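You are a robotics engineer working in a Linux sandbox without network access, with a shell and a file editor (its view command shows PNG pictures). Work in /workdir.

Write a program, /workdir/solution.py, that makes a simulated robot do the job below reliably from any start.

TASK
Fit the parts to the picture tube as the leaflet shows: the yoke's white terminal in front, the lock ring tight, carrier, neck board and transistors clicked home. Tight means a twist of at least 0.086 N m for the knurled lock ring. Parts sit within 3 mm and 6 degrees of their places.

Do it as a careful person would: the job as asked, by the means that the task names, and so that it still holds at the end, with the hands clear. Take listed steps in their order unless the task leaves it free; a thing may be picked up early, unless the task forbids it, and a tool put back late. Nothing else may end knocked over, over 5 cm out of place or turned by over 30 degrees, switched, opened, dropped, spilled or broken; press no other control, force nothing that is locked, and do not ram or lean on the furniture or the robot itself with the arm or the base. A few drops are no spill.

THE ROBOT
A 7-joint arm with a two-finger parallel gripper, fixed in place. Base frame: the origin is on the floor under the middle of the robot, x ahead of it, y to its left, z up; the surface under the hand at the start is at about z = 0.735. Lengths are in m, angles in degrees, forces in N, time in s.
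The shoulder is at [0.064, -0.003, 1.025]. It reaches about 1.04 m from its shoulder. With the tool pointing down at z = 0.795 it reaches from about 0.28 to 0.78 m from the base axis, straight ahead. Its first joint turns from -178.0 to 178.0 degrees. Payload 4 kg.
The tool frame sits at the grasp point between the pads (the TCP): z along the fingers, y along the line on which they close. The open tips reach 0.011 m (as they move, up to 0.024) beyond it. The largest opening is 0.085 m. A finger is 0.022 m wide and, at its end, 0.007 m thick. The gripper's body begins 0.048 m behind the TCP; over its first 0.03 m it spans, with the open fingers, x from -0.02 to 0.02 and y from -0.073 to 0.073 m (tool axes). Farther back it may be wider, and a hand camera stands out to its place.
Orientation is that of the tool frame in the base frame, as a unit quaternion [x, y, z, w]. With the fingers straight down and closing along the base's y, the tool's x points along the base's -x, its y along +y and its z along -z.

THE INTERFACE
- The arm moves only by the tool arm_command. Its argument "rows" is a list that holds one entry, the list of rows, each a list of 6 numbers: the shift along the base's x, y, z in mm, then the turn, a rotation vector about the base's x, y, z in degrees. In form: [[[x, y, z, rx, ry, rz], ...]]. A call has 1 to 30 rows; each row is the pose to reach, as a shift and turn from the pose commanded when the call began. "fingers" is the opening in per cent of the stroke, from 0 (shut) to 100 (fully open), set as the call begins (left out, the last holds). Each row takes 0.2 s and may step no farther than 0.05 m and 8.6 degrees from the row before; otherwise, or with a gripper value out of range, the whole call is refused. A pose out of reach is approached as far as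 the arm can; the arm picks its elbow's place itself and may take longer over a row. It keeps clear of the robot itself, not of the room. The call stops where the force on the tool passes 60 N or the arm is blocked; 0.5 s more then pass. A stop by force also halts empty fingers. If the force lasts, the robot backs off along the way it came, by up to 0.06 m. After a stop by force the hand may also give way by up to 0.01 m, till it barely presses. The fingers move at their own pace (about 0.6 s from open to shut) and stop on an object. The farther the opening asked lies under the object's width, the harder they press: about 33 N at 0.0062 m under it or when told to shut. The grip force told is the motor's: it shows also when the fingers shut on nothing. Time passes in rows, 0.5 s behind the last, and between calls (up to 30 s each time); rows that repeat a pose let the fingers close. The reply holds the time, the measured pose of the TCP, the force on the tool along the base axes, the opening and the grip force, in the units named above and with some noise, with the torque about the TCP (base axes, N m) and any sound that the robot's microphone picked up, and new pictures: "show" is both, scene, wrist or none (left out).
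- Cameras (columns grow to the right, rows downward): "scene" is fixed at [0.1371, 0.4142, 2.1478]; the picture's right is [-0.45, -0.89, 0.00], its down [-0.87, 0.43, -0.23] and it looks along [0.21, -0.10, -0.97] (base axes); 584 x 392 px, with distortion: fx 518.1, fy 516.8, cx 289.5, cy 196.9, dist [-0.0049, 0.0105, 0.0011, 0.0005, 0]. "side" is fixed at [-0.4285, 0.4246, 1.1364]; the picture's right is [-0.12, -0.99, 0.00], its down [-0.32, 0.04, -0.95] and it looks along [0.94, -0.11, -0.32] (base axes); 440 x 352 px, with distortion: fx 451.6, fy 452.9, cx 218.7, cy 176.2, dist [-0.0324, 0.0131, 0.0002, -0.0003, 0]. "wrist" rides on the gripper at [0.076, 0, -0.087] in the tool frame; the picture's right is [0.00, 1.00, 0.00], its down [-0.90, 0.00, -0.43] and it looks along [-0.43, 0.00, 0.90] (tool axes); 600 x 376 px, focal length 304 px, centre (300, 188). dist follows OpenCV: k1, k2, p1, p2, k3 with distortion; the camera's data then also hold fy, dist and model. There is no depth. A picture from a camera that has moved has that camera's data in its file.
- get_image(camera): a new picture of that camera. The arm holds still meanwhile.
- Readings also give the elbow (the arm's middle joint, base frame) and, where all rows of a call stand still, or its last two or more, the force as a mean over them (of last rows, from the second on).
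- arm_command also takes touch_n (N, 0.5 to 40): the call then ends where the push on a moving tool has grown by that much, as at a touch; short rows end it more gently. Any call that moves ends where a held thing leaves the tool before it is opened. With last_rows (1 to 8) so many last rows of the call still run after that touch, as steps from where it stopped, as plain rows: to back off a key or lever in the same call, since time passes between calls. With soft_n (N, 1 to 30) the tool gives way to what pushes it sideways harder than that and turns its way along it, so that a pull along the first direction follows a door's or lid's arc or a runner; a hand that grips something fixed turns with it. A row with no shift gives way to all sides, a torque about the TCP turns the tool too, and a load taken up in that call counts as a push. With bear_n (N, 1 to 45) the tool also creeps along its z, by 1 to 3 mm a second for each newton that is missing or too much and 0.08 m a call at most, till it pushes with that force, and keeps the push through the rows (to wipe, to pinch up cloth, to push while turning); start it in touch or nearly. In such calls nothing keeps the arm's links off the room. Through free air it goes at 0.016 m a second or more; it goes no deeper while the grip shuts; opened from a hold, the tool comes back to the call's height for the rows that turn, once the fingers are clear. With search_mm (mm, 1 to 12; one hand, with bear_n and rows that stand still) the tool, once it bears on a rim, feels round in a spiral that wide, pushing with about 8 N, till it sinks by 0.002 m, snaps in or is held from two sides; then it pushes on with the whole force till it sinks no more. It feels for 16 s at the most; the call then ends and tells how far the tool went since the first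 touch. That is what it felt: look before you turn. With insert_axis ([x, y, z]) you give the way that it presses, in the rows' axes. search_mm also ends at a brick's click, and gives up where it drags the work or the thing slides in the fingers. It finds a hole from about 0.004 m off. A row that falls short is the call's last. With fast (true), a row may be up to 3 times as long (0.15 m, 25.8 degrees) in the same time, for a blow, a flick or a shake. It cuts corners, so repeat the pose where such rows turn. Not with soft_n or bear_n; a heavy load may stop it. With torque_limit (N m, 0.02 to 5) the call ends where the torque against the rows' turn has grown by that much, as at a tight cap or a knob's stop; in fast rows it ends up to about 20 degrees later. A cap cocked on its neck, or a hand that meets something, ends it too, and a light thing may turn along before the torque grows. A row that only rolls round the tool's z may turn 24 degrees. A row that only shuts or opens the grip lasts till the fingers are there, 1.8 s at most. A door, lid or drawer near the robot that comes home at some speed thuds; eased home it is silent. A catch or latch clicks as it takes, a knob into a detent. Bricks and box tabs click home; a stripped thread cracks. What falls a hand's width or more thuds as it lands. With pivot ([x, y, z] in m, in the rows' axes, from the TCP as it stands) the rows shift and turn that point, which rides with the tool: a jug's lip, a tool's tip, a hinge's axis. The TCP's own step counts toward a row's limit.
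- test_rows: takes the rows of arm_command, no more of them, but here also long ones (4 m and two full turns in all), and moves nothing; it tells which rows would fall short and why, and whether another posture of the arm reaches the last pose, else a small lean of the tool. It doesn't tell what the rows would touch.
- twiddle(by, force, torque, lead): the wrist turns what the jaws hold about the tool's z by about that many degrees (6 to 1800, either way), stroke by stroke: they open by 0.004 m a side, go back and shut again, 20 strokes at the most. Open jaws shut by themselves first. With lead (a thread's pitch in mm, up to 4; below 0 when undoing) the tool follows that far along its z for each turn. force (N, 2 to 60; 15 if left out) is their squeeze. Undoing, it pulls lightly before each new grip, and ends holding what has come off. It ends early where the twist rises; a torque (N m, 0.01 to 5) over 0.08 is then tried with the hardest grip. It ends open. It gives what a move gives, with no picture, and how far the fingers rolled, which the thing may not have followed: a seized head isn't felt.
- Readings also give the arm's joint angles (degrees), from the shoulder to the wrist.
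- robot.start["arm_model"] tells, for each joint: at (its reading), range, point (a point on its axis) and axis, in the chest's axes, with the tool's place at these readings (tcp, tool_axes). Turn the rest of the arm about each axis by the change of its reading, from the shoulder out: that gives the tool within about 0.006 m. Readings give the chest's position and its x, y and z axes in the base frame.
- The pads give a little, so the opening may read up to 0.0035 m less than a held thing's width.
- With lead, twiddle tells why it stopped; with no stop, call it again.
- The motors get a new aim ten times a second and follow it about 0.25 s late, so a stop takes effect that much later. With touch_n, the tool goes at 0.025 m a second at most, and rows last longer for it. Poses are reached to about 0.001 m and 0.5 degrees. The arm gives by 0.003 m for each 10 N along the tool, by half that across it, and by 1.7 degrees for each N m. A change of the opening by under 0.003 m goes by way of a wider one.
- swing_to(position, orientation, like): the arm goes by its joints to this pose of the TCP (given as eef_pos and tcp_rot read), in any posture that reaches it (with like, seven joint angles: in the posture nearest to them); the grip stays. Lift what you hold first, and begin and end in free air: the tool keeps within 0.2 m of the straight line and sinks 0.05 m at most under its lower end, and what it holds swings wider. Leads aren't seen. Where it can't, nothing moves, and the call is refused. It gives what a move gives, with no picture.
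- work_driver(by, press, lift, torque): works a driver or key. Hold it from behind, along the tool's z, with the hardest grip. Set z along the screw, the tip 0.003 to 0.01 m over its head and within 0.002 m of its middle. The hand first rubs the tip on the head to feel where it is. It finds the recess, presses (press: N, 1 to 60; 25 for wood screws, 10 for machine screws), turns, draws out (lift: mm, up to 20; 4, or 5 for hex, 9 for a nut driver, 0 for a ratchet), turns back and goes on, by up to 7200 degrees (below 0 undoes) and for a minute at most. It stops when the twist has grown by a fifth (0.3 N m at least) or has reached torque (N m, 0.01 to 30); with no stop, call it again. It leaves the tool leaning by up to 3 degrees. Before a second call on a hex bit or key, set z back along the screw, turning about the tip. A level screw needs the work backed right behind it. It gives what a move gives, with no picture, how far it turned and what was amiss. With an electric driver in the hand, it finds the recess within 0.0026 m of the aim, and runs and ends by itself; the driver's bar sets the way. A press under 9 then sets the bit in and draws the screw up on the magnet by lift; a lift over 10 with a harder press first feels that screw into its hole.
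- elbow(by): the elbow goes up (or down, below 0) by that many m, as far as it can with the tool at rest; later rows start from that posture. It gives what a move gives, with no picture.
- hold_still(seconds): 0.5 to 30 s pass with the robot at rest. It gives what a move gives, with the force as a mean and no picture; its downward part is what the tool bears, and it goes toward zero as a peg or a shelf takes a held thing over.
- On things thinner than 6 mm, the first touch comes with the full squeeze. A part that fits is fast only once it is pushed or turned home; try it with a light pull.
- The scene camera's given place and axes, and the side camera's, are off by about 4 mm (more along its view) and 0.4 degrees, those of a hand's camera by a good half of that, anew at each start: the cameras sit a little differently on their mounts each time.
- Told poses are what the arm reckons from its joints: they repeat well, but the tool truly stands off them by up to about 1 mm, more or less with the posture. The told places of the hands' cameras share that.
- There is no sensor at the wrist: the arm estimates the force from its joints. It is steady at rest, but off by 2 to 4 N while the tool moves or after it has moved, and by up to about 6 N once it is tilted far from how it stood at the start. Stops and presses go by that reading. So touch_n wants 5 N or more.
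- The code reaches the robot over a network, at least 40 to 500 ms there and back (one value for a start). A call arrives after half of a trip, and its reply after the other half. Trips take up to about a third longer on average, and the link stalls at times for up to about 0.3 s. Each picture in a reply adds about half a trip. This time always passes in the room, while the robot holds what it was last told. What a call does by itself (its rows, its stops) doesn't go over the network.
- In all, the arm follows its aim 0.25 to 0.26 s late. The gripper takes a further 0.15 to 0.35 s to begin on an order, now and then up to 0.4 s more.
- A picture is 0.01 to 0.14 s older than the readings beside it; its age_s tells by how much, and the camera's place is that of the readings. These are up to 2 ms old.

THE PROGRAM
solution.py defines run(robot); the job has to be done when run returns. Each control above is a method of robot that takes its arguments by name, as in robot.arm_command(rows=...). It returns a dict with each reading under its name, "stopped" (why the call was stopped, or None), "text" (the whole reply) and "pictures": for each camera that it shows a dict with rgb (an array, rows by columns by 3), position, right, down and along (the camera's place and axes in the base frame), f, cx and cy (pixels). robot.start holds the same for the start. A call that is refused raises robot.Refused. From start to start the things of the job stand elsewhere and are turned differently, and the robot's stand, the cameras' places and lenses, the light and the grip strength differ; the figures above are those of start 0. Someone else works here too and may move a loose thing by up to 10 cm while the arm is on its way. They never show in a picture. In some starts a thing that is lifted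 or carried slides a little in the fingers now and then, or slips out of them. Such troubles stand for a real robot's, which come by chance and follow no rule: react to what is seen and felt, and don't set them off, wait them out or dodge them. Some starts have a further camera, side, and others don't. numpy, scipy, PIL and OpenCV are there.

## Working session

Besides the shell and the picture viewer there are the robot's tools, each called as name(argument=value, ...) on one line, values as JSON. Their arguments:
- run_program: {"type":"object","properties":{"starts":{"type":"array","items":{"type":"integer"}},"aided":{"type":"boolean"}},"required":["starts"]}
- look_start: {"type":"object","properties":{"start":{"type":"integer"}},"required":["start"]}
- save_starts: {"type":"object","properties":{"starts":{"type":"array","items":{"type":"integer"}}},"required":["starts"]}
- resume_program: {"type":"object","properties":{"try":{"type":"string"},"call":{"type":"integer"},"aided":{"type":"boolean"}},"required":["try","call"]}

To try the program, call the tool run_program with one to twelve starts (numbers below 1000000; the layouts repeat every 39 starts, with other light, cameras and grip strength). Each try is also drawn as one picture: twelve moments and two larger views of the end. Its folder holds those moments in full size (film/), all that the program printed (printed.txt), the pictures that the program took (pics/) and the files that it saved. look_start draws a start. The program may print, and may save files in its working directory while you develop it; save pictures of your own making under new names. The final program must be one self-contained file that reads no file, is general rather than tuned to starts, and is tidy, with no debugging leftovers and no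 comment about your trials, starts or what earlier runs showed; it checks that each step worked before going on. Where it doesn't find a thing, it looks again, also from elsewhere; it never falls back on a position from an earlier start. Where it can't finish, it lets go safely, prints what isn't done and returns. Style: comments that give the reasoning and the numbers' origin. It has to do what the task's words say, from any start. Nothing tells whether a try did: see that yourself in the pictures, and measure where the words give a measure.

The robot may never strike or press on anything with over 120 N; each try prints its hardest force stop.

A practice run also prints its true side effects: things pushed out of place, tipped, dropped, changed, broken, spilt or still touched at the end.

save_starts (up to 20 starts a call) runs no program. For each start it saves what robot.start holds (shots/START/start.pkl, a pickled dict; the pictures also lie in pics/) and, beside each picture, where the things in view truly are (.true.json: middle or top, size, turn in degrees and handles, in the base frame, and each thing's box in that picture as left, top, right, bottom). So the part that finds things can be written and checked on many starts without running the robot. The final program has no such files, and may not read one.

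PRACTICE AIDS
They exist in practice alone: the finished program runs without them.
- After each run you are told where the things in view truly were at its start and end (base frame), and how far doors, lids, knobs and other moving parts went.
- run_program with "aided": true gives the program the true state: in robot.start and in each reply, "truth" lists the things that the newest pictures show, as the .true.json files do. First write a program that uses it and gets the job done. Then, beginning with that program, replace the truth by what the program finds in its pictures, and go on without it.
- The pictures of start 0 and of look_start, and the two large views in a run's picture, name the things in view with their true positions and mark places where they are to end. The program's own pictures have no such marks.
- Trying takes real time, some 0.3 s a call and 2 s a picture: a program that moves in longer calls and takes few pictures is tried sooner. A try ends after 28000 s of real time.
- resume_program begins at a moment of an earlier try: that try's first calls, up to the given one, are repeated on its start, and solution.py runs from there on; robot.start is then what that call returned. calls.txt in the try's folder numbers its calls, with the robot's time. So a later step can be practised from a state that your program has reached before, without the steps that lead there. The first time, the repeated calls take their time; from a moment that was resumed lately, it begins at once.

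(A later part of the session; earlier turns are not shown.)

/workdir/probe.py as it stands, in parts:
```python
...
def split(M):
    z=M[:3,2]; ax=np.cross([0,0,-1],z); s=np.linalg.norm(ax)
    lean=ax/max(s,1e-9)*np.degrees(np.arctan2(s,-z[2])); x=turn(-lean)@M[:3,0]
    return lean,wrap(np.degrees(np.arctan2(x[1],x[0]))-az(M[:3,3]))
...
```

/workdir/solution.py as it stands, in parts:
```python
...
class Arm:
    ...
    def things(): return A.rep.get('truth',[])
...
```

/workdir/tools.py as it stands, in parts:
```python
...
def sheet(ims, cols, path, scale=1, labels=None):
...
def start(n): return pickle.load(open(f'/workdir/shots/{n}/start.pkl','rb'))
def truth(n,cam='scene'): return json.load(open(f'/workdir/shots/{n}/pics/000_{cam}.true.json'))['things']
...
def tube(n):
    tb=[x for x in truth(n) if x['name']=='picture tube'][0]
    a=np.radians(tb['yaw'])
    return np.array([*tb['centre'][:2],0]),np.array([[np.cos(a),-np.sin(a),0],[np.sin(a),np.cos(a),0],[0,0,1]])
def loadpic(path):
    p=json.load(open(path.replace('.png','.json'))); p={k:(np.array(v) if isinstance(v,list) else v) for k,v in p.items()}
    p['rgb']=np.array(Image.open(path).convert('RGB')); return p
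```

View /workdir/tmp/a.png

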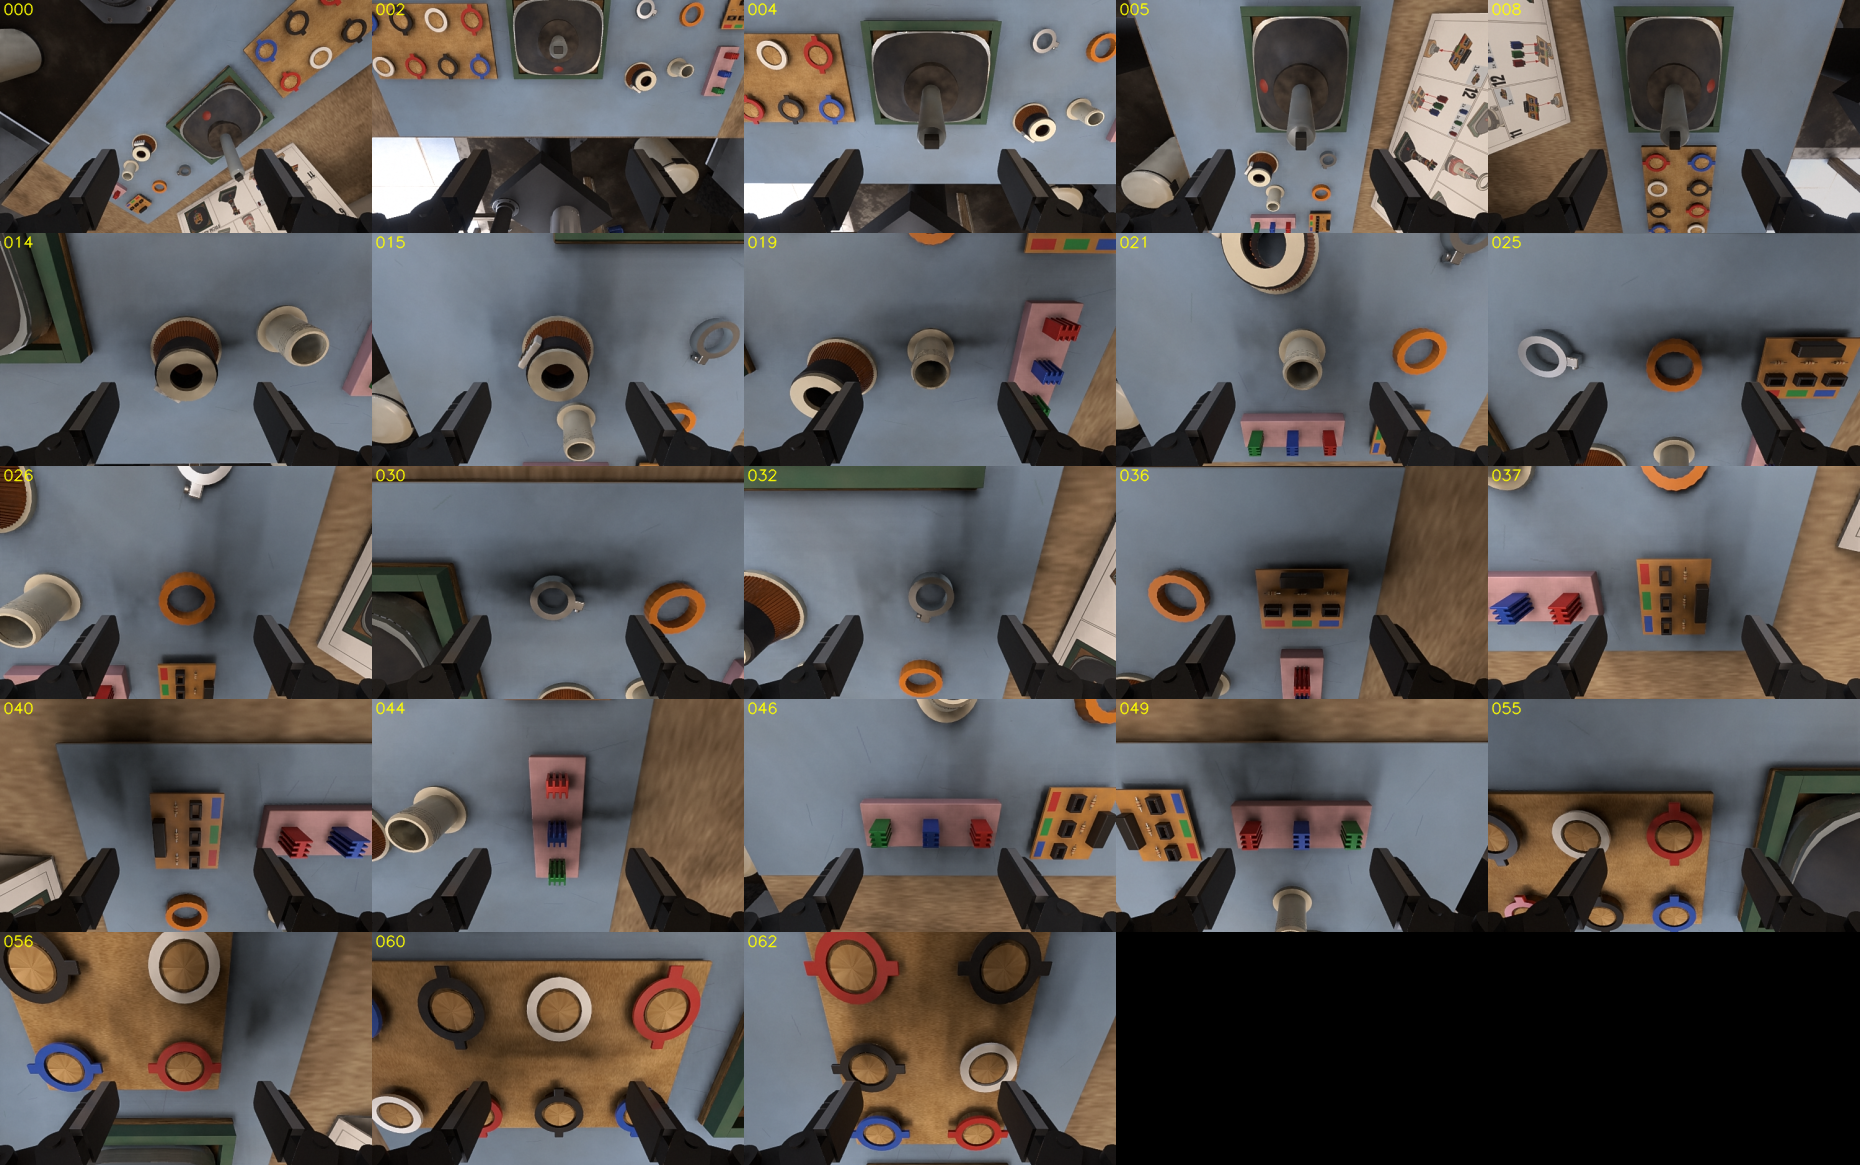

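```bash
mkdir -p /workdir/src; cd /workdir/src
cat > 10_base.py <<'EOF'
"""Fit yoke, clamp, carrier, rings, neck board and transistors to the picture tube.

Every part is described as a few boxes and pipes.  Fitting the edges of such a model to the wrist
camera's pictures tells where the part lies, how it sits in the fingers and how it sits on the tube.
Lengths are in mm and angles in degrees; a pose is a 4 x 4 matrix.  The tube's frame has its origin on
the floor under the neck, x to the robot's right and y away from the robot, so "in front" is -y.
"""
from collections import namedtuple
from dataclasses import dataclass
from functools import cached_property
from itertools import product

import cv2
import numpy as np
from scipy.spatial.transform import Rotation

norm, inv = np.linalg.norm, np.linalg.inv


# ---------------------------------------------------------------------------------------- geometry

def pose(place=(0, 0, 0), turn=(0, 0, 0)):
    """The pose at a place, turned by a rotation vector."""
    matrix = np.eye(4)
    matrix[:3, :3] = Rotation.from_rotvec(turn, degrees=True).as_matrix()
    matrix[:3, 3] = place
    return matrix


def spin(angle):
    return pose(turn=(0, 0, angle))


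def raised(matrix, by):
    return pose((0, 0, by)) @ matrix


def turn_of(matrix):
    return Rotation.from_matrix(matrix[:3, :3]).as_rotvec(degrees=True)


def yaw_of(matrix):
    return np.degrees(np.arctan2(matrix[1, 0], matrix[0, 0]))


def tilt_of(matrix):
    return np.degrees(np.arccos(np.clip(matrix[2, 2], -1, 1)))


def wrap(angle, period=360):
    return (angle + period / 2) % period - period / 2


def moved(matrix, points):
    return np.asarray(points, float) @ matrix[:3, :3].T + matrix[:3, 3]


def unit(vectors):
    return vectors / (norm(vectors, axis=-1, keepdims=True) + 1e-12)


def steps(half, step):
    """Values a step apart from -half to half, with 0 among them."""
    return np.arange(-(half // step), half // step + 1) * step


def grid(*axes):
    return np.stack(np.meshgrid(*axes, indexing="ij"), -1).reshape(-1, len(axes)).astype(float)


EOF
cat > 20_models.py <<'EOF'
# ------------------------------------------------------------------------------------------ shapes

# A box has no bore; a pipe stands on the z axis and has one (0 for a rod).  A solid that is not
# sharp only stands in for a curved surface: it hides what is behind it but has no edges to look for.
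Solid = namedtuple("Solid", "low high bore colour sharp")


def box(colour, x, y, z, sharp=True):
    """x, y and z are spans; a single number is a span of that half width about 0."""
    low, high = np.array([span if np.ndim(span) else (-span, span) for span in (x, y, z)], float).T
    return Solid(low, high, None, colour, sharp)


def pipe(colour, bore, radius, z, sharp=True):
    return box(colour, radius, radius, z, sharp)._replace(bore=bore)


def chord(eye, rays, radius):
    """How far along each ray it enters and leaves an endless cylinder about the z axis."""
    a = (rays[:, :2] ** 2).sum(1) + 1e-12
    b = rays[:, :2] @ eye[:2]
    square = b * b - a * (eye[:2] @ eye[:2] - radius ** 2)
    half = np.where(square > 0, np.sqrt(np.abs(square)), -1e6)
    return (-b - half) / a, (-b + half) / a


class Shape:
    def __init__(self, *solids, spacing=2.0):
        self.solids = solids
        self.low = np.min([s.low for s in solids], 0)
        self.high = np.max([s.high for s in solids], 0)
        self.middle = (self.low + self.high) / 2
        self.spacing = spacing

    def along(self, low, high):
        count = max(1, int((high - low) / self.spacing))
        return low + (np.arange(count) + 0.5) * (high - low) / count

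    @cached_property
    def edges(self):
        """Points on all rims and box edges, and the edges' directions there."""
        points, directions = [], []
        for s in (s for s in self.solids if s.sharp):
            ends = np.transpose([s.low, s.high])
            if s.bore is None:
                for axis in range(3):
                    points.append(grid(*[self.along(*ends[k]) if k == axis else ends[k] for k in range(3)]))
                    directions.append(np.tile(np.eye(3)[axis], (len(points[-1]), 1)))
                continue
            for radius, z in product({s.bore, s.high[0]} - {0}, ends[2]):
                a = self.along(0, 2 * np.pi * radius) / radius
                points.append(np.stack([radius * np.cos(a), radius * np.sin(a), 0 * a + z], 1))
                directions.append(np.stack([-np.sin(a), np.cos(a), 0 * a], 1))
        return np.concatenate(points), np.concatenate(directions)

    def cast(self, eye, rays):
        """For each unit ray: the distance to the first solid, that solid's colour and which face is hit."""
        depth, colour, face = np.full(len(rays), 1e6), np.full(len(rays), "", "U8"), np.zeros(len(rays), int)
        slope = 1 / np.where(np.abs(rays) < 1e-9, 1e-9, rays).T
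        for s in self.solids:
            a, b = (s.low - eye)[:, None] * slope, (s.high - eye)[:, None] * slope
            near, far = np.minimum(a, b), np.maximum(a, b)
            if s.bore is not None:
                near[:2], far[:2] = chord(eye, rays, s.high[0])
            enter, side = near.max(0), near.argmax(0)
            if s.bore:
                first, last = chord(eye, rays, s.bore)
                hollow = (first < enter) & (enter < last)
                enter, side = np.where(hollow, last, enter), np.where(hollow, 3, side)
            hit = (enter < far.min(0)) & (enter < depth)
            depth[hit], colour[hit], face[hit] = enter[hit], s.colour, side[hit]
        return depth, colour, face

    def outline(self, eye):
        """The edge points that an eye sees, their directions and their weights.

        An edge shows where two rays that pass just either side of it meet different things.  A crease
        within one colour depends on the light, so it counts less.
        """
        points, directions = ([part] for part in self.edges)
        distance = norm(eye[:2])
        for s in self.solids:
            if s.sharp and s.bore is not None and distance > s.high[0]:
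                for a in np.arctan2(eye[1], eye[0]) + np.arccos(s.high[0] / distance) * np.array([1, -1]):
                    points.append(grid([s.high[0] * np.cos(a)], [s.high[0] * np.sin(a)], self.along(s.low[2], s.high[2])))
                    directions.append(np.tile([0.0, 0, 1], (len(points[-1]), 1)))
        points, directions = np.concatenate(points), np.concatenate(directions)
        aside = 0.005 * unit(np.cross(directions, points - eye))
        both = self.cast(eye, unit(np.concatenate([points + aside, points - aside]) - eye))
        depth, colour, face = (values.reshape(2, -1) for values in both)
        step = (colour[0] != colour[1]) | (np.abs(depth[0] - depth[1]) > 0.8)
        weight = np.where(step, 1.0, 0.5 * (face[0] != face[1]))
        seen = (weight > 0) & (np.abs(depth - norm(points - eye, axis=1)).min(0) < 1.5)
        return points[seen], directions[seen], weight[seen]

    def patches(self, eye):
        """Points spread over the faces that an eye sees, and their colours."""
        spots = self.low + np.random.default_rng(0).random((500, 3)) * (self.high - self.low)
        rays = unit(spots - eye)
        depth, colour, _ = self.cast(eye, rays)
        hit = colour != ""
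        return eye + rays[hit] * depth[hit, None], colour[hit]

    def gap(self, points):
        """How far each point is from the nearest solid (0 inside); bores count as filled."""
        gaps = []
        for s in self.solids:
            out = np.maximum(np.maximum(s.low - points, points - s.high), 0)
            if s.bore is not None:
                out[:, 0], out[:, 1] = np.maximum(norm(points[:, :2], axis=1) - s.high[0], 0), 0
            gaps.append(norm(out, axis=1))
        return np.min(gaps, 0)


# Heights above the floor and all sizes below were measured in calibrated pictures of the wrist camera.
BENCH, MAT, PEGS, NECK_TOP = 735, 746, 764, 951

CRADLE = [box("green", 99.4, y, (752, 766.4)) for y in ((-82.4, -70), (70, 82.4))] \
    + [box("green", x, 70, (752, 766.4)) for x in ((-99.4, -87), (87, 99.4))]
NECK = [pipe("glass", 0, 11, (840, 940)), box("black", 5.2, 3.85, (942, NECK_TOP))]
TUBE = Shape(*CRADLE, *NECK, spacing=3)

YOKE = Shape(pipe("cream", 22, 32, (0, 3)),
             *[pipe("copper", 11.5, 31 - 2 * k, (3 + 4 * k, 7 + 4 * k), False) for k in range(5)],
             pipe("black", 11.5, 23, (23, 40)), pipe("cream", 11.5, 21, (40, 46)),
             box("cream", 12, (-29, -22), (26, 40)))
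CLAMP = Shape(pipe("metal", 11.7, 16.2, (0, 10)), box("metal", (15, 25), 3.5, (0, 10)),
              box("metal", (18, 23), (-6.5, -3.5), (2.5, 7.5), False), spacing=1.5)
CARRIER = Shape(pipe("cream", 11.5, 21, (0, 4)), pipe("cream", 11.5, 14.4, (4, 42)))
SPACER = Shape(pipe("white", 14.6, 21, (0, 3)))
LOCK_RING = Shape(pipe("orange", 14.7, 21, (0, 10)))
BOARD = Shape(box("board", 33, 26, (10.4, 12)), pipe("black", 0, 11, (0, 10.4), False),
              box("black", 15, (15.5, 24.5), (12, 21)),
              *[box("black", (x - 6.75, x + 6.75), (-10.3, -1.7), (12, 18)) for x in (-22, 0, 22)],
              *[box(colour, (x - 8, x + 8), (-24, -18), (12, 12.1))
                for colour, x in (("red", -22), ("green", 0), ("blue", 22))])


def magnet_ring(colour):
    return Shape(pipe(colour, 14.6, 21, (0, 3)),
                 *[box(colour, 3.75, y, (0, 3)) for y in ((-27.5, -20), (20, 27.5))], spacing=1.5)


def transistor(colour):
    return Shape(box(colour, 7, 6, (6, 26)), box("black", 4.5, 2, (0, 6)), spacing=1)


EOF
cat > 30_vision.py <<'EOF'
# ------------------------------------------------------------------------------------------ vision

def fingertip(opening):
    """How far the fingertips reach beyond the TCP; the linkage draws them back as it opens."""
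    return np.interp(opening, [0, 12, 28, 42, 52, 66, 85], [24.1, 24.3, 23.9, 22.6, 20.6, 17.7, 11.3])


def lookup(image, pixels):
    """The image's values at any array of pixels, interpolated; 0 outside."""
    flat = np.asarray(pixels, np.float32).reshape(-1, 2)
    padded = np.resize(flat, (len(flat) // 512 + 1, 512, 2))
    values = cv2.remap(image, padded, None, cv2.INTER_LINEAR).reshape(-1, *image.shape[2:])
    return values[:len(flat)].reshape(*np.shape(pixels)[:-1], *image.shape[2:])


class Lens:
    """What is learnt about the wrist camera: how it sits off its told place, and its colour cast."""

    def __init__(self):
        self.offset = np.eye(4)
        self.mat_colour = np.array([105.0, 120, 135])


class View:
    """One picture of the wrist camera."""

    def __init__(self, picture, tool, opening, lens):
        self.rgb, self.focal = picture["rgb"], picture["f"]
        self.centre = np.array([picture["cx"], picture["cy"]]) - 0.5  # pixel middles lie at half numbers
        axes = np.stack([picture["right"], picture["down"], picture["along"]], 1)
        self.told = pose(np.array(picture["position"]) * 1000, Rotation.from_matrix(axes).as_rotvec(degrees=True))
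        self.tool, self.opening, self.lens = tool, opening, lens

    @property
    def camera(self):
        return self.told @ self.lens.offset

    def pixels(self, points):
        camera = self.camera
        local = (points - camera[:3, 3]) @ camera[:3, :3]
        return local[..., :2] / np.maximum(local[..., 2:], 1) * self.focal + self.centre

    def eye(self, place):
        return moved(inv(place), self.camera[:3, 3])

    @cached_property
    def smooth(self):
        # The root evens out the contrast of edges in light and in shade.
        return cv2.GaussianBlur(16 * np.sqrt(self.rgb.astype(np.float32) + 4), (0, 0), 0.7)

    @cached_property
    def fingers(self):
        """A mask of the fingers, their links and the picture's margin."""
        mask = np.ones(self.rgb.shape[:2], np.uint8)
        mask[3:-3, 3:-3] = 0
        half, tip = self.opening / 2, fingertip(self.opening)
        for side in (1, -1):
            pad = grid([-11.5, 11.5], [half - 1, half + 8], [tip + 1, tip - 38])
            links = np.concatenate([grid([-14, 14], [half - 1, half + 20], [tip - 36]), grid([-20, 20], [8, 73], [-48])])
            back = grid([-11.5, 11.5], [half + 8, half + 15], [tip - 22, tip - 38])
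            for corners in (np.concatenate([pad, back]), links):
                pixels = self.pixels(moved(self.tool, corners * [1, side, 1]))
                cv2.fillConvexPoly(mask, cv2.convexHull(np.round(pixels).astype(np.int32)), 1)
        return 1 - mask.astype(np.float32)

    def shows(self, points, others=()):
        """Which points are in the picture and hidden neither by the hand nor by other (shape, place) pairs."""
        pixels = self.pixels(points)
        inside = ((pixels > 3) & (pixels < np.array(self.rgb.shape[1::-1]) - 4)).all(-1)
        local = moved(inv(self.tool), points)
        # The camera looks in between the pads, so they never hide what lies between them.
        between = (np.abs(local[:, 1]) < self.opening / 2 - 1) & (local[:, 2] > -15) & (local[:, 0] > -35)
        seen = inside & (between | (lookup(self.fingers, pixels) > 0.5))
        for shape, place in others:
            eye = self.eye(place)
            rays = moved(inv(place), points) - eye
            seen &= shape.cast(eye, unit(rays))[0] > norm(rays, axis=1) - 0.3
        return seen

    def outline(self, shape, place, others=()):
        """The shape's visible edge points (in its own frame), their weights and the edges' normals in the picture."""
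        points, directions, weights = shape.outline(self.eye(place))
        seen = self.shows(moved(place, points), others)
        points, directions = points[seen], directions[seen]
        run = self.pixels(moved(place, points + directions)) - self.pixels(moved(place, points - directions))
        # An edge seen end-on is crowded with points: weigh each by the length that it stands for.
        length = norm(run, axis=1) * norm(points - self.eye(place), axis=1) / (2 * self.focal)
        return points, weights[seen] * np.minimum(length, 1), unit(run)[:, ::-1] * [1, -1]

    def nearest_edges(self, pixels, normals, reach):
        """How far along each normal the nearest clear edge lies, and how clear it is (0 to 1)."""
        offsets = steps(reach + 1, 0.5)
        line = pixels[:, None] + offsets[:, None] * normals[:, None]
        along = normals[:, None, ::-1] * [1, -1]
        profile = sum(lookup(self.smooth, line + k * along) for k in (-1, 0, 1)) / 3
        slope, offsets = norm(profile[:, 2:] - profile[:, :-2], axis=2), offsets[2:-2]
        before, here, after = slope[:, :-2], slope[:, 1:-1], slope[:, 2:]
        clear = here ** 2 / (here ** 2 + 5.0 ** 2) * ((here >= before) & (here > after))
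        best = np.arange(len(pixels)), (clear * here ** 0.25 * np.exp(-(offsets / reach) ** 2)).argmax(1)
        top = 0.25 * (before - after)[best] / np.minimum((before - 2 * here + after)[best], -1e-6)
        return offsets[best[1]] + np.clip(top, -0.25, 0.25), clear[best]


def solve(misses, spread, start):
    """Robust least squares: misses(x) gives (pixel misses, weights, scale); x is drawn to 0 within its spread."""
    x = start.copy()
    nudges = np.eye(len(x)) * 0.01
    for _ in range(3):
        miss, weight, scale = misses(x)
        slopes = np.stack([(misses(x + nudge)[0] - miss) / 0.01 for nudge in nudges], 1)
        # Neighbouring edge points err together, so each counts as if it were good to about 1 px.
        weighted = slopes.T * (weight / (1 + (miss / scale) ** 2) ** 2)
        x -= np.linalg.solve(weighted @ slopes + np.diag(spread ** -2.0), weighted @ miss + x / spread ** 2)
    return x


def fit(views, shape, start, spread, others=(), reaches=(3, 2, 1.5, 1.5), calibrate=False):
    """The place near start at which the shape's edges fall on the views' edges.

    spread tells how far it may shift (x, y, z) and turn (x, y, z) in its own frame.  With calibrate the
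    camera's offset is fitted too, within 4 mm and 0.5 degrees: twice what its told place is off by.
    """
    lens, first = views[0].lens, views[0].lens.offset
    spread = np.array([*spread, *([4, 4, 4, 0.5, 0.5, 0.5] if calibrate else [])], float)
    pivot, x = pose(shape.middle), np.zeros(len(spread))

    def place_at(x):
        if calibrate:
            lens.offset = first @ pose(x[6:9], x[9:])
        return start @ pivot @ pose(x[:3], x[3:6]) @ inv(pivot)

    for reach in reaches:
        place, matches, weights = place_at(x), [], []
        for view in views:
            points, weight, normals = view.outline(shape, place, others)
            pixels = view.pixels(moved(place, points))
            off, clear = view.nearest_edges(pixels, normals, reach)
            matches.append((view, points, pixels + off[:, None] * normals, normals))
            weights.append(weight * clear)

        def misses(x):
            place = place_at(x)
            miss = [((view.pixels(moved(place, points)) - target) * normals).sum(1)
                    for view, points, target, normals in matches]
            return np.concatenate(miss), np.concatenate(weights), 0.6 * reach

        x = solve(misses, spread, x)
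    return place_at(x)


EOF
cat > /workdir/build.sh <<'EOF'
#!/bin/bash
cd /workdir
cat src/[0-9]*.py > final.py
if [ "$1" = dev ]; then cat final.py src/dev.py > solution.py; elif [ "$1" = final ]; then cp final.py solution.py; fi
python -c "import final"
EOF
chmod +x /workdir/build.sh; /workdir/build.sh
cat > /workdir/dv.py <<'EOF'
from final import *
import tools, json, glob, pickle, time
from tools import sheet, loadpic
np.set_printoptions(suppress=True,precision=2,linewidth=200)
def mount(n):
    s=tools.start(n); T=np.eye(4); T[:3,:3]=Rotation.from_quat(s['tcp_rot']).as_matrix(); T[:3,3]=np.array(s['eef_pos'])*1000
    return inv(T)@View(s['pictures']['wrist'],T,85,Lens()).told
def tubepose(n):
    o,R=tools.tube(n); return pose(o*1000,(0,0,np.degrees(np.arctan2(R[1,0],R[0,0]))))
def load(path,n,lens,opening=85):
    p=loadpic(path); v=View(p,None,opening,lens); v.tool=v.told@inv(mount(n)); return v
def overlay(v,shape,place,half=None,size=400,others=(),draw=True):
    c=v.pixels(moved(place,shape.middle))
    if half is None: half=np.abs(v.pixels(moved(place,shape.edges[0]))-c).max()*1.2+3
    k=size/2/half
    M=np.array([[k,0,size/2-k*c[0]],[0,k,size/2-k*c[1]]])
    im=cv2.warpAffine(v.rgb,M,(size,size),flags=cv2.INTER_CUBIC)
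    im=(255*(im/255.)**0.75).astype(np.uint8)
    if draw:
        P,W,N=v.outline(shape,place,others)
        for p,w in zip(v.pixels(moved(place,P))*k+M[:,2],W):
            cv2.circle(im,(int(p[0]*8),int(p[1]*8)),9,(0,255,0) if w>0.52 else (0,255,255),-1,cv2.LINE_AA,3)
    return im
EOF
cd /workdir; cat > t1.py <<'EOF'
from dv import *
L=Lens(); c=np.load('tmp/cal5.npy'); L.offset=pose(c[:3]*1000,np.degrees(c[3:]))
V={int(f[-13:-10]):load(f,5,L) for f in sorted(glob.glob('runs/004_start5/pics/*wrist.png'))}
TF=tubepose(5)
ims=[]
t=time.time()
T=fit([V[k] for k in (4,5,8)],TUBE,TF,[3,3,.01,.01,.01,2]); print(time.time()-t,(inv(TF)@T)[:3,3],yaw_of(inv(TF)@T))
for k in (4,5): ims.append(overlay(V[k],TUBE,T,size=600))
ims.append(overlay(V[4],Shape(NECK[1]),T,half=35,size=600,draw=False))
P=fit([V[k] for k in (14,15,19)],YOKE,TF@pose((185,-80,746),(0,0,-35)),[3,3,.01,.01,.01,2]); print((inv(TF)@P)[:3,3],yaw_of(inv(TF)@P))
for k in (14,15,19): ims.append(overlay(V[k],YOKE,P,size=600))
sheet(ims,3,'tmp/a.png')
EOF
python t1.py
```

```text
0.06768059730529785 [-0.99 -1.2   0.  ] 0.149747826468923
[184.32 -80.93 746.  ] -34.72472069631329
```

View /workdir/tmp/a.png

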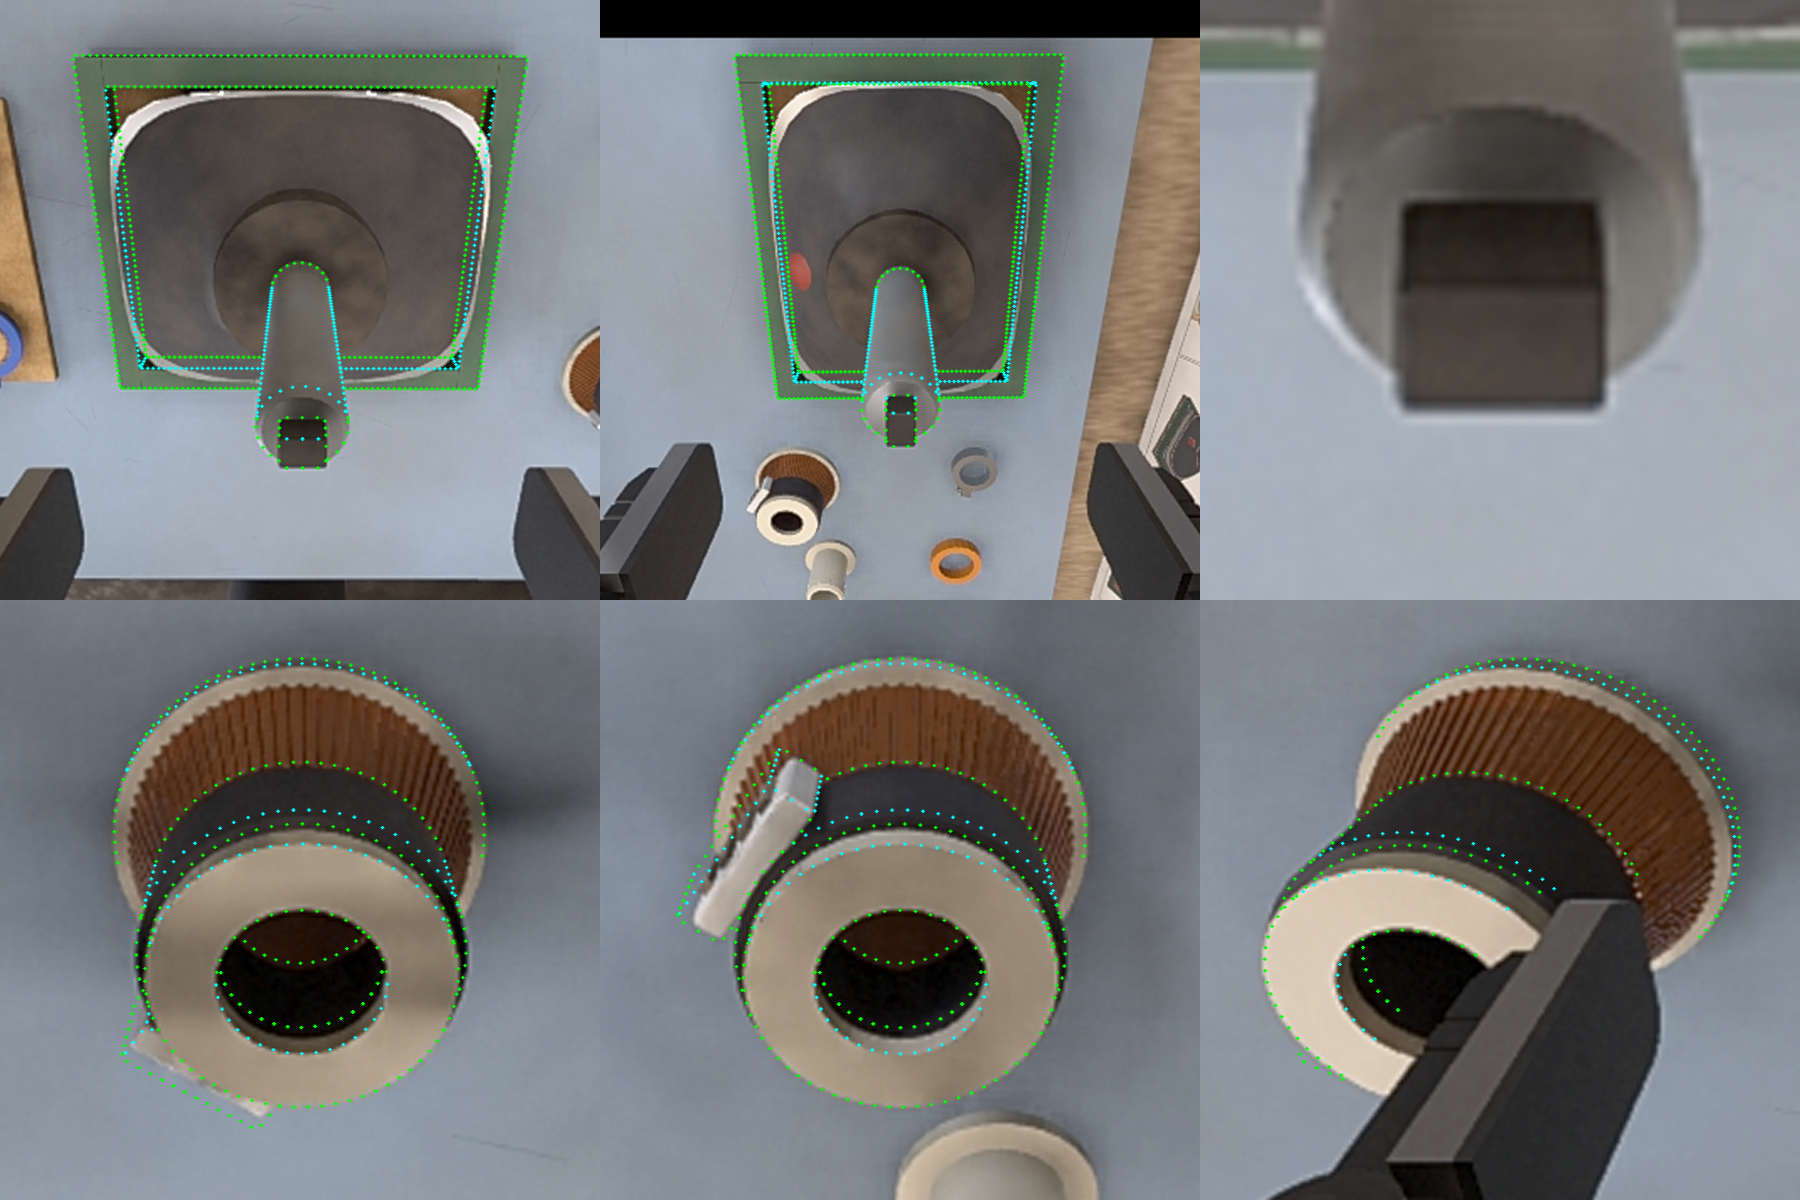

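```bash
cd /workdir; cat >> dv.py <<'EOF'
def evid(views,shape,place):
    s=0;n=0
    for v in views:
        P,W,N=v.outline(shape,place)
        off,cl=v.nearest_edges(v.pixels(moved(place,P)),N,2.5)
        s+=(W*cl*(np.exp(-(off/0.6)**2)+0.5*np.exp(-(off/1.6)**2))).sum(); n+=W.sum()
    return s/n
def tune(make,prm,views,place,spread=[3,3,.01,.01,.01,2],rounds=(2.0,1.0,0.5)):
    prm=dict(prm)
    for r in rounds:
        for k in prm:
            c=prm[k]+np.linspace(-r,r,11)
            e=[evid(views,make(**{**prm,k:x}),place) for x in c]
            prm[k]=round(float(c[np.argmax(e)]),2)
        place=fit(views,make(**prm),place,spread)
    print(prm,round(max(e),3)); return make(**prm),place
EOF
cat > t1.py <<'EOF'
from dv import *
L=Lens(); c=np.load('tmp/cal5.npy'); L.offset=pose(c[:3]*1000,np.degrees(c[3:]))
V={int(f[-13:-10]):load(f,5,L) for f in sorted(glob.glob('runs/004_start5/pics/*wrist.png'))}
TF=tubepose(5); ims=[]
def do(make,prm,ks,place,show,**kw):
    vs=[V[k] for k in ks]; place=fit(vs,make(**prm),place,[3,3,.01,.01,.01,5],reaches=(5,4,3,2,2))
    S,P=tune(make,prm,vs,place,**kw); print('  ',(inv(TF)@P)[:3,3],yaw_of(inv(TF)@P))
    for k in show: ims.append(overlay(V[k],S,P,size=450))
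    return P
do(lambda r,zt,kx,ky,kz,rn,zn:Shape(pipe('glass',0,rn,(838,zn)),pipe('glass',0,r,(938,zt),),box('black',kx,ky,(zt,kz)),spacing=1),dict(r=10,zt=942,kx=5.2,ky=3.85,kz=951,rn=11,zn=938),(2,4,5,8),TF@pose((-1,-1.2,0)),[])
do(lambda fr,f0,f1,br,b0,b1,cr,tx,ty,t0,t1:Shape(pipe("cream",22,fr,(f0,f1)),*[pipe("copper",11.5,28.5-1.3*k,(5+4*k,9+4*k),False) for k in range(5)],
   pipe("black",11.5,br,(b0,b1)),pipe("cream",11.5,cr,(b1,46)),box("cream",tx,(ty,-22),(t0,t1)),spacing=1.5),
   dict(fr=32,f0=3,f1=5,br=23,b0=23,b1=42,cr=21,tx=11,ty=-27,t0=28,t1=39),(14,15,19,21,4,5),TF@pose((184.3,-80.9,746),(0,0,-35)),[15,19])
do(lambda ri,ro,lx,ly,lz0,lz1:Shape(pipe("metal",ri,ro,(0,10)),box("metal",(15,lx),ly,(lz0,lz1)),box("metal",(18,23),(-6.5,-3.5),(2.5,7.5),False),spacing=1),
   dict(ri=11.7,ro=16.2,lx=25,ly=3.5,lz0=0,lz1=10),(15,25,26,30,32),TF@pose((175,53,746),(0,0,[t for t in tools.truth(5) if 'clamp' in t['name']][0]['yaw']-yaw_of(TF))),[25,30],rounds=(1,.5,.5))
do(lambda fr,f1,r,ri:Shape(pipe("cream",ri,fr,(0,f1)),pipe("cream",ri,r,(f1,42)),spacing=1.5),dict(fr=21,f1=4,r=14.4,ri=11.5),(14,15,19,21,26,44),TF@pose((267.5,-61,746)),[26],rounds=(1,.5))
do(lambda r,ri:Shape(pipe("orange",ri,r,(0,10))),dict(r=21,ri=14.7),(21,25,26,30,36),TF@pose((267.5,44,746)),[25],rounds=(1,.5))
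do(lambda r,ri,tx,ty,z0:Shape(pipe("red",ri,r,(z0,3)),*[box('red',tx,y,(z0,3)) for y in ((-ty,-20),(20,ty))],spacing=1),dict(r=21,ri=14.6,tx=3.75,ty=27.5,z0=0),(55,56,60),TF@pose((-170.5,34,764)),[55],rounds=(1,.5))
do(lambda bx,by,b0,cx,c0,c1,cz,sx,s0,s1,sz,mx,m0,m1,hx,hy:Shape(box("board",bx,by,(b0,12)),box("black",cx,(c0,c1),(12,cz)),*[box("black",(x-sx,x+sx),(s0,s1),(12,sz)) for x in (-22,0,22)],
   *[box("hole",(x-hx,x+hx),(-6-hy,-6+hy),(12,sz+.02)) for x in (-22,0,22)],
   *[box(c,(x-mx,x+mx),(m0,m1),(12,12.1)) for c,x in (("red",-22),("green",0),("blue",22))],spacing=1.5),
   dict(bx=33,by=26,b0=10.4,cx=15,c0=15.5,c1=24.5,cz=21,sx=6.75,s0=-10.3,s1=-1.7,sz=18,mx=8,m0=-24,m1=-18,hx=4.75,hy=2.2),(25,36,37,40,46,49),TF@pose((364.5,44,746)),[36,40],rounds=(1,.5))
P=do(lambda x,y,z0,z1:Shape(box('red',x,y,(z0,z1)),spacing=1),dict(x=7,y=6,z0=6,z1=26),(19,37,40,44,46,49),TF@pose((364.5,-33,752)),[37,44,46],rounds=(1,.5))
sheet(ims,4,'tmp/a.png')
EOF
time python t1.py
```

```text
{'r': 9.7, 'zt': 939.4, 'kx': 5.3, 'ky': 3.85, 'kz': 951.1, 'rn': 11.3, 'zn': 939.5} 1.104
   [-1.   -1.21  0.  ] 0.7595380142269584
{'fr': 32.0, 'f0': 4.9, 'f1': 5.0, 'br': 22.9, 'b0': 23.7, 'b1': 42.6, 'cr': 21.1, 'tx': 11.8, 'ty': -27.4, 't0': 25.8, 't1': 39.0} 1.122
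   [184.27 -80.83 746.01] -34.44073581109128
{'ri': 12.7, 'ro': 16.3, 'lx': 23.0, 'ly': 2.5, 'lz0': 0.2, 'lz1': 9.7} 0.342
   [175.56  52.92 746.  ] -11.200600144762724
{'fr': 21.0, 'f1': 3.9, 'r': 14.4, 'ri': 11.4} 0.924
   [267.21 -60.55 746.  ] -1.0667585902867678
{'r': 20.9, 'ri': 14.9} 1.068
   [266.95  44.48 746.01] -0.9306169483221243
{'r': 20.9, 'ri': 14.8, 'tx': 3.75, 'ty': 27.0, 'z0': -0.4} 1.105
   [-170.8    33.44  763.99] 0.22672682839347463
{'bx': 33.1, 'by': 26.2, 'b0': 10.3, 'cx': 14.4, 'c0': 15.9, 'c1': 24.1, 'cz': 21.4, 'sx': 6.55, 's0': -10.1, 's1': -1.9, 'sz': 18.3, 'mx': 8.0, 'm0': -24.0, 'm1': -17.8, 'hx': 4.75, 'hy': 2.3} 1.011
   [364.04  44.79 746.06] 0.12875372270576502
{'x': 6.9, 'y': 5.7, 'z0': 6.2, 'z1': 25.9} 1.053
   [364.18 -32.26 752.  ] -0.005141049845025802
real	0m26.651s
user	0m26.650s
sys	0m0.198s
```

View /workdir/tmp/a.png

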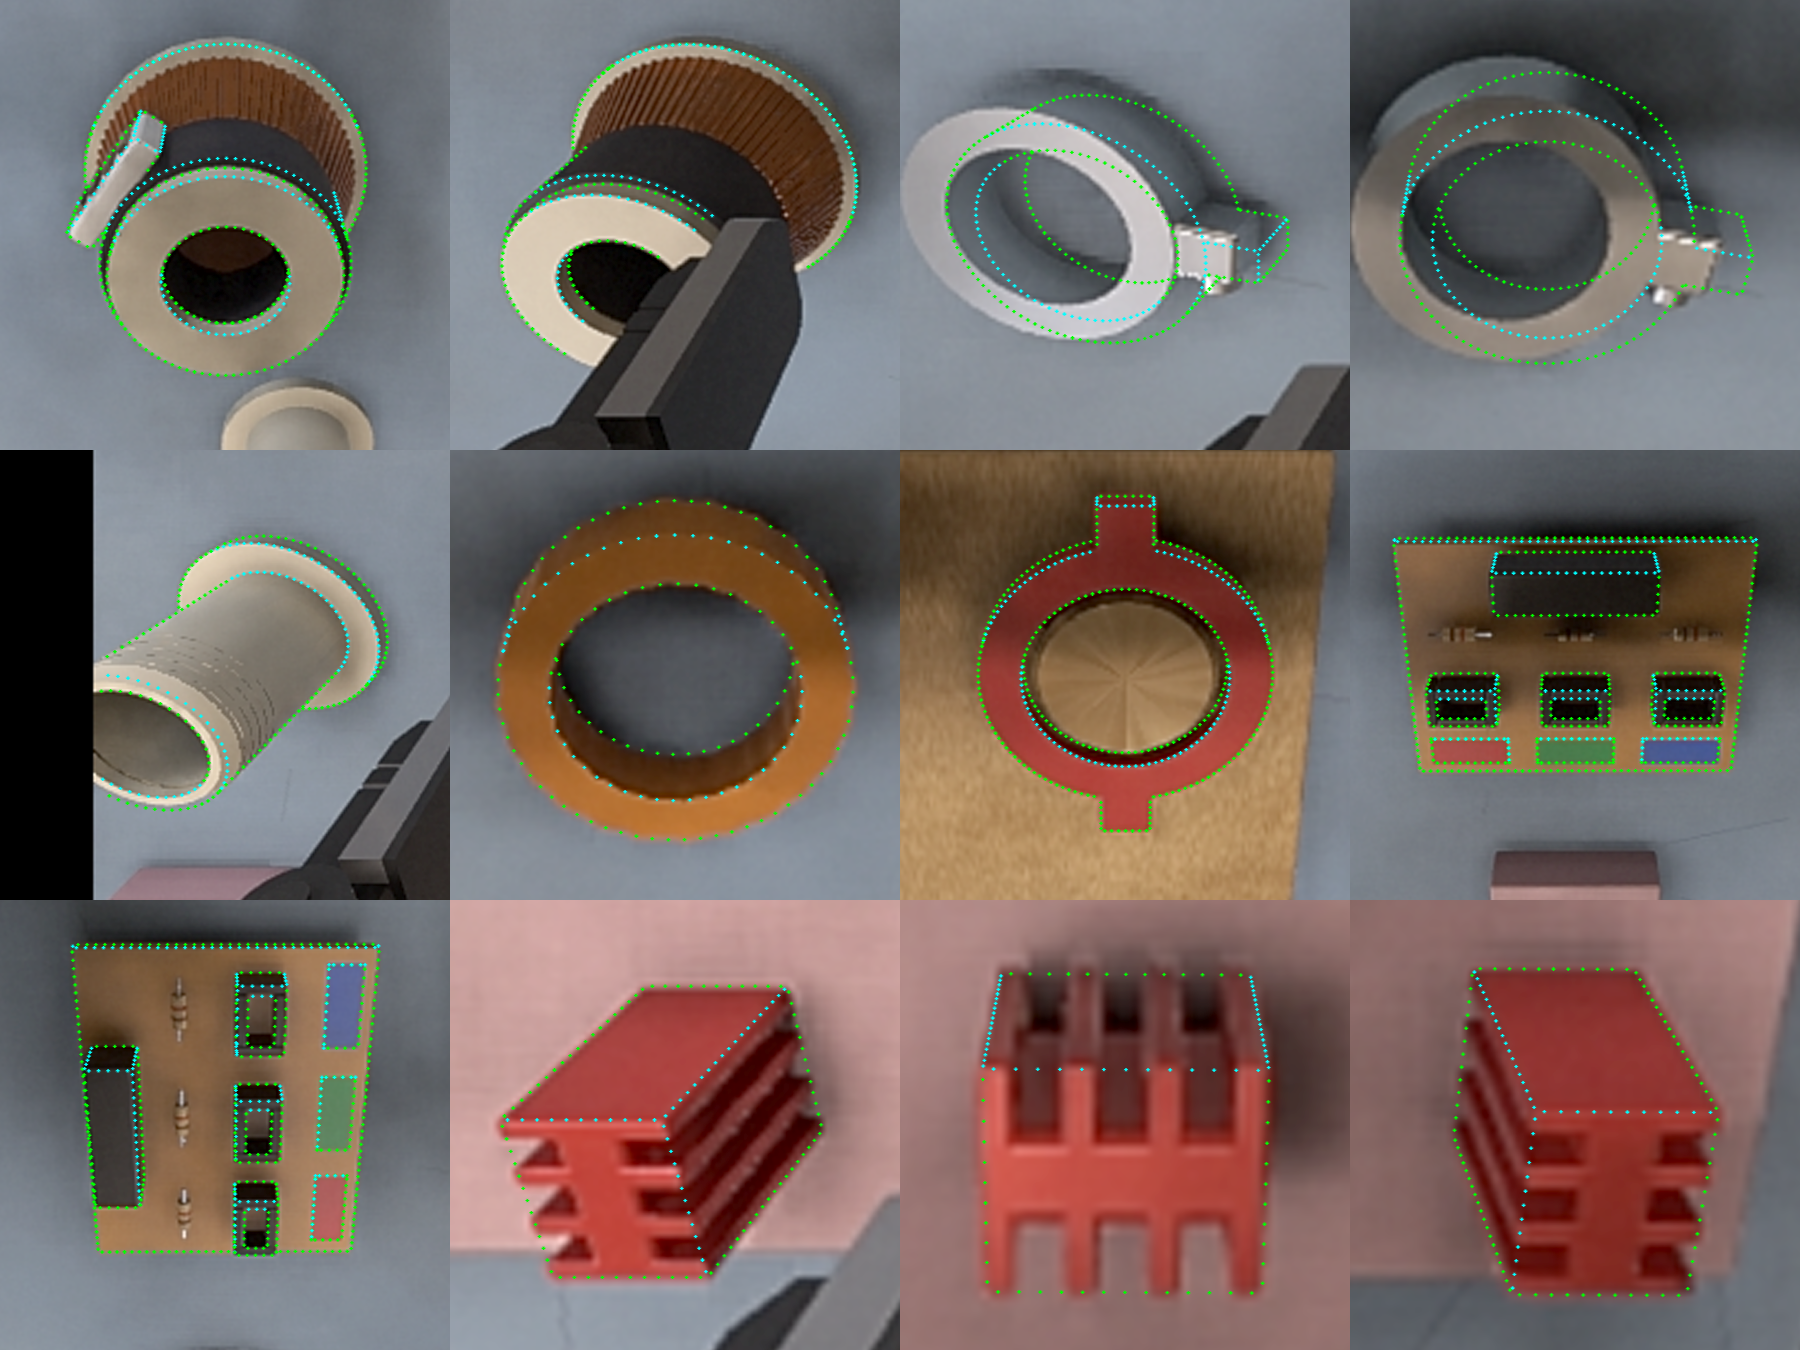

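```bash
cd /workdir; python - <<'EOF'
s=open('t1.py').read().split('do(lambda r,zt')[0]
s+='''
do(lambda ri,ro,lx,ly,lz0,lz1,s0,s1,sy,sz:Shape(pipe("metal",ri,ro,(0,10)),box("metal",(15,lx),ly,(lz0,lz1)),box("metal",(s0,s1),(sy,-3),(5-sz,5+sz)),spacing=1),
   dict(ri=11.7,ro=16.2,lx=24,ly=3.5,lz0=0,lz1=10,s0=18,s1=23,sy=-6,sz=2.5),(15,25,26,30,32),TF@pose((171,53.5,746),(0,0,-10)),[25,30,32,26],rounds=(1,.5,.5))
do(lambda r,r2,z2,ri:Shape(pipe("cream",ri,21,(0,4)),pipe("cream",ri,r,(4,z2)),pipe("cream",ri,r2,(z2,42)),spacing=1.5),dict(r=14.4,r2=13.6,z2=40,ri=11.5),(14,15,19,21,26,44),TF@pose((267.3,-60.6,746)),[14,21],rounds=(1,.5))
do(lambda x,y,t,w,z0:Shape(*[box('red',(c-t,c+t),y,(z0,26)) for c in np.linspace(-x,x,4)],box('red',x,w,(z0,26)),spacing=1),dict(x=6.25,y=5.9,t=.75,w=2,z0=6),(19,37,40,44,46,49),TF@pose((364.2,-32.3,752)),[44,46],rounds=(.5,.3))
sheet(ims,4,'tmp/a.png')
'''
open('t1.py','w').write(s)
EOF
python t1.py
```

```text
{'ri': 11.6, 'ro': 17.0, 'lx': 23.7, 'ly': 3.2, 'lz0': 0.2, 'lz1': 9.5, 's0': 19.2, 's1': 23.5, 'sy': -6.1, 'sz': 2.6} 1.017
   [170.92  54.26 746.02] -13.931835637156716
{'r': 14.5, 'r2': 13.2, 'z2': 39.0, 'ri': 11.4} 1.067
   [267.2  -60.55 746.  ] 4.686114770302043
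{'x': 6.17, 'y': 5.9, 't': 0.75, 'w': 2.26, 'z0': 6.3} 1.095
   [364.18 -32.2  752.  ] -0.027525258786143928
```

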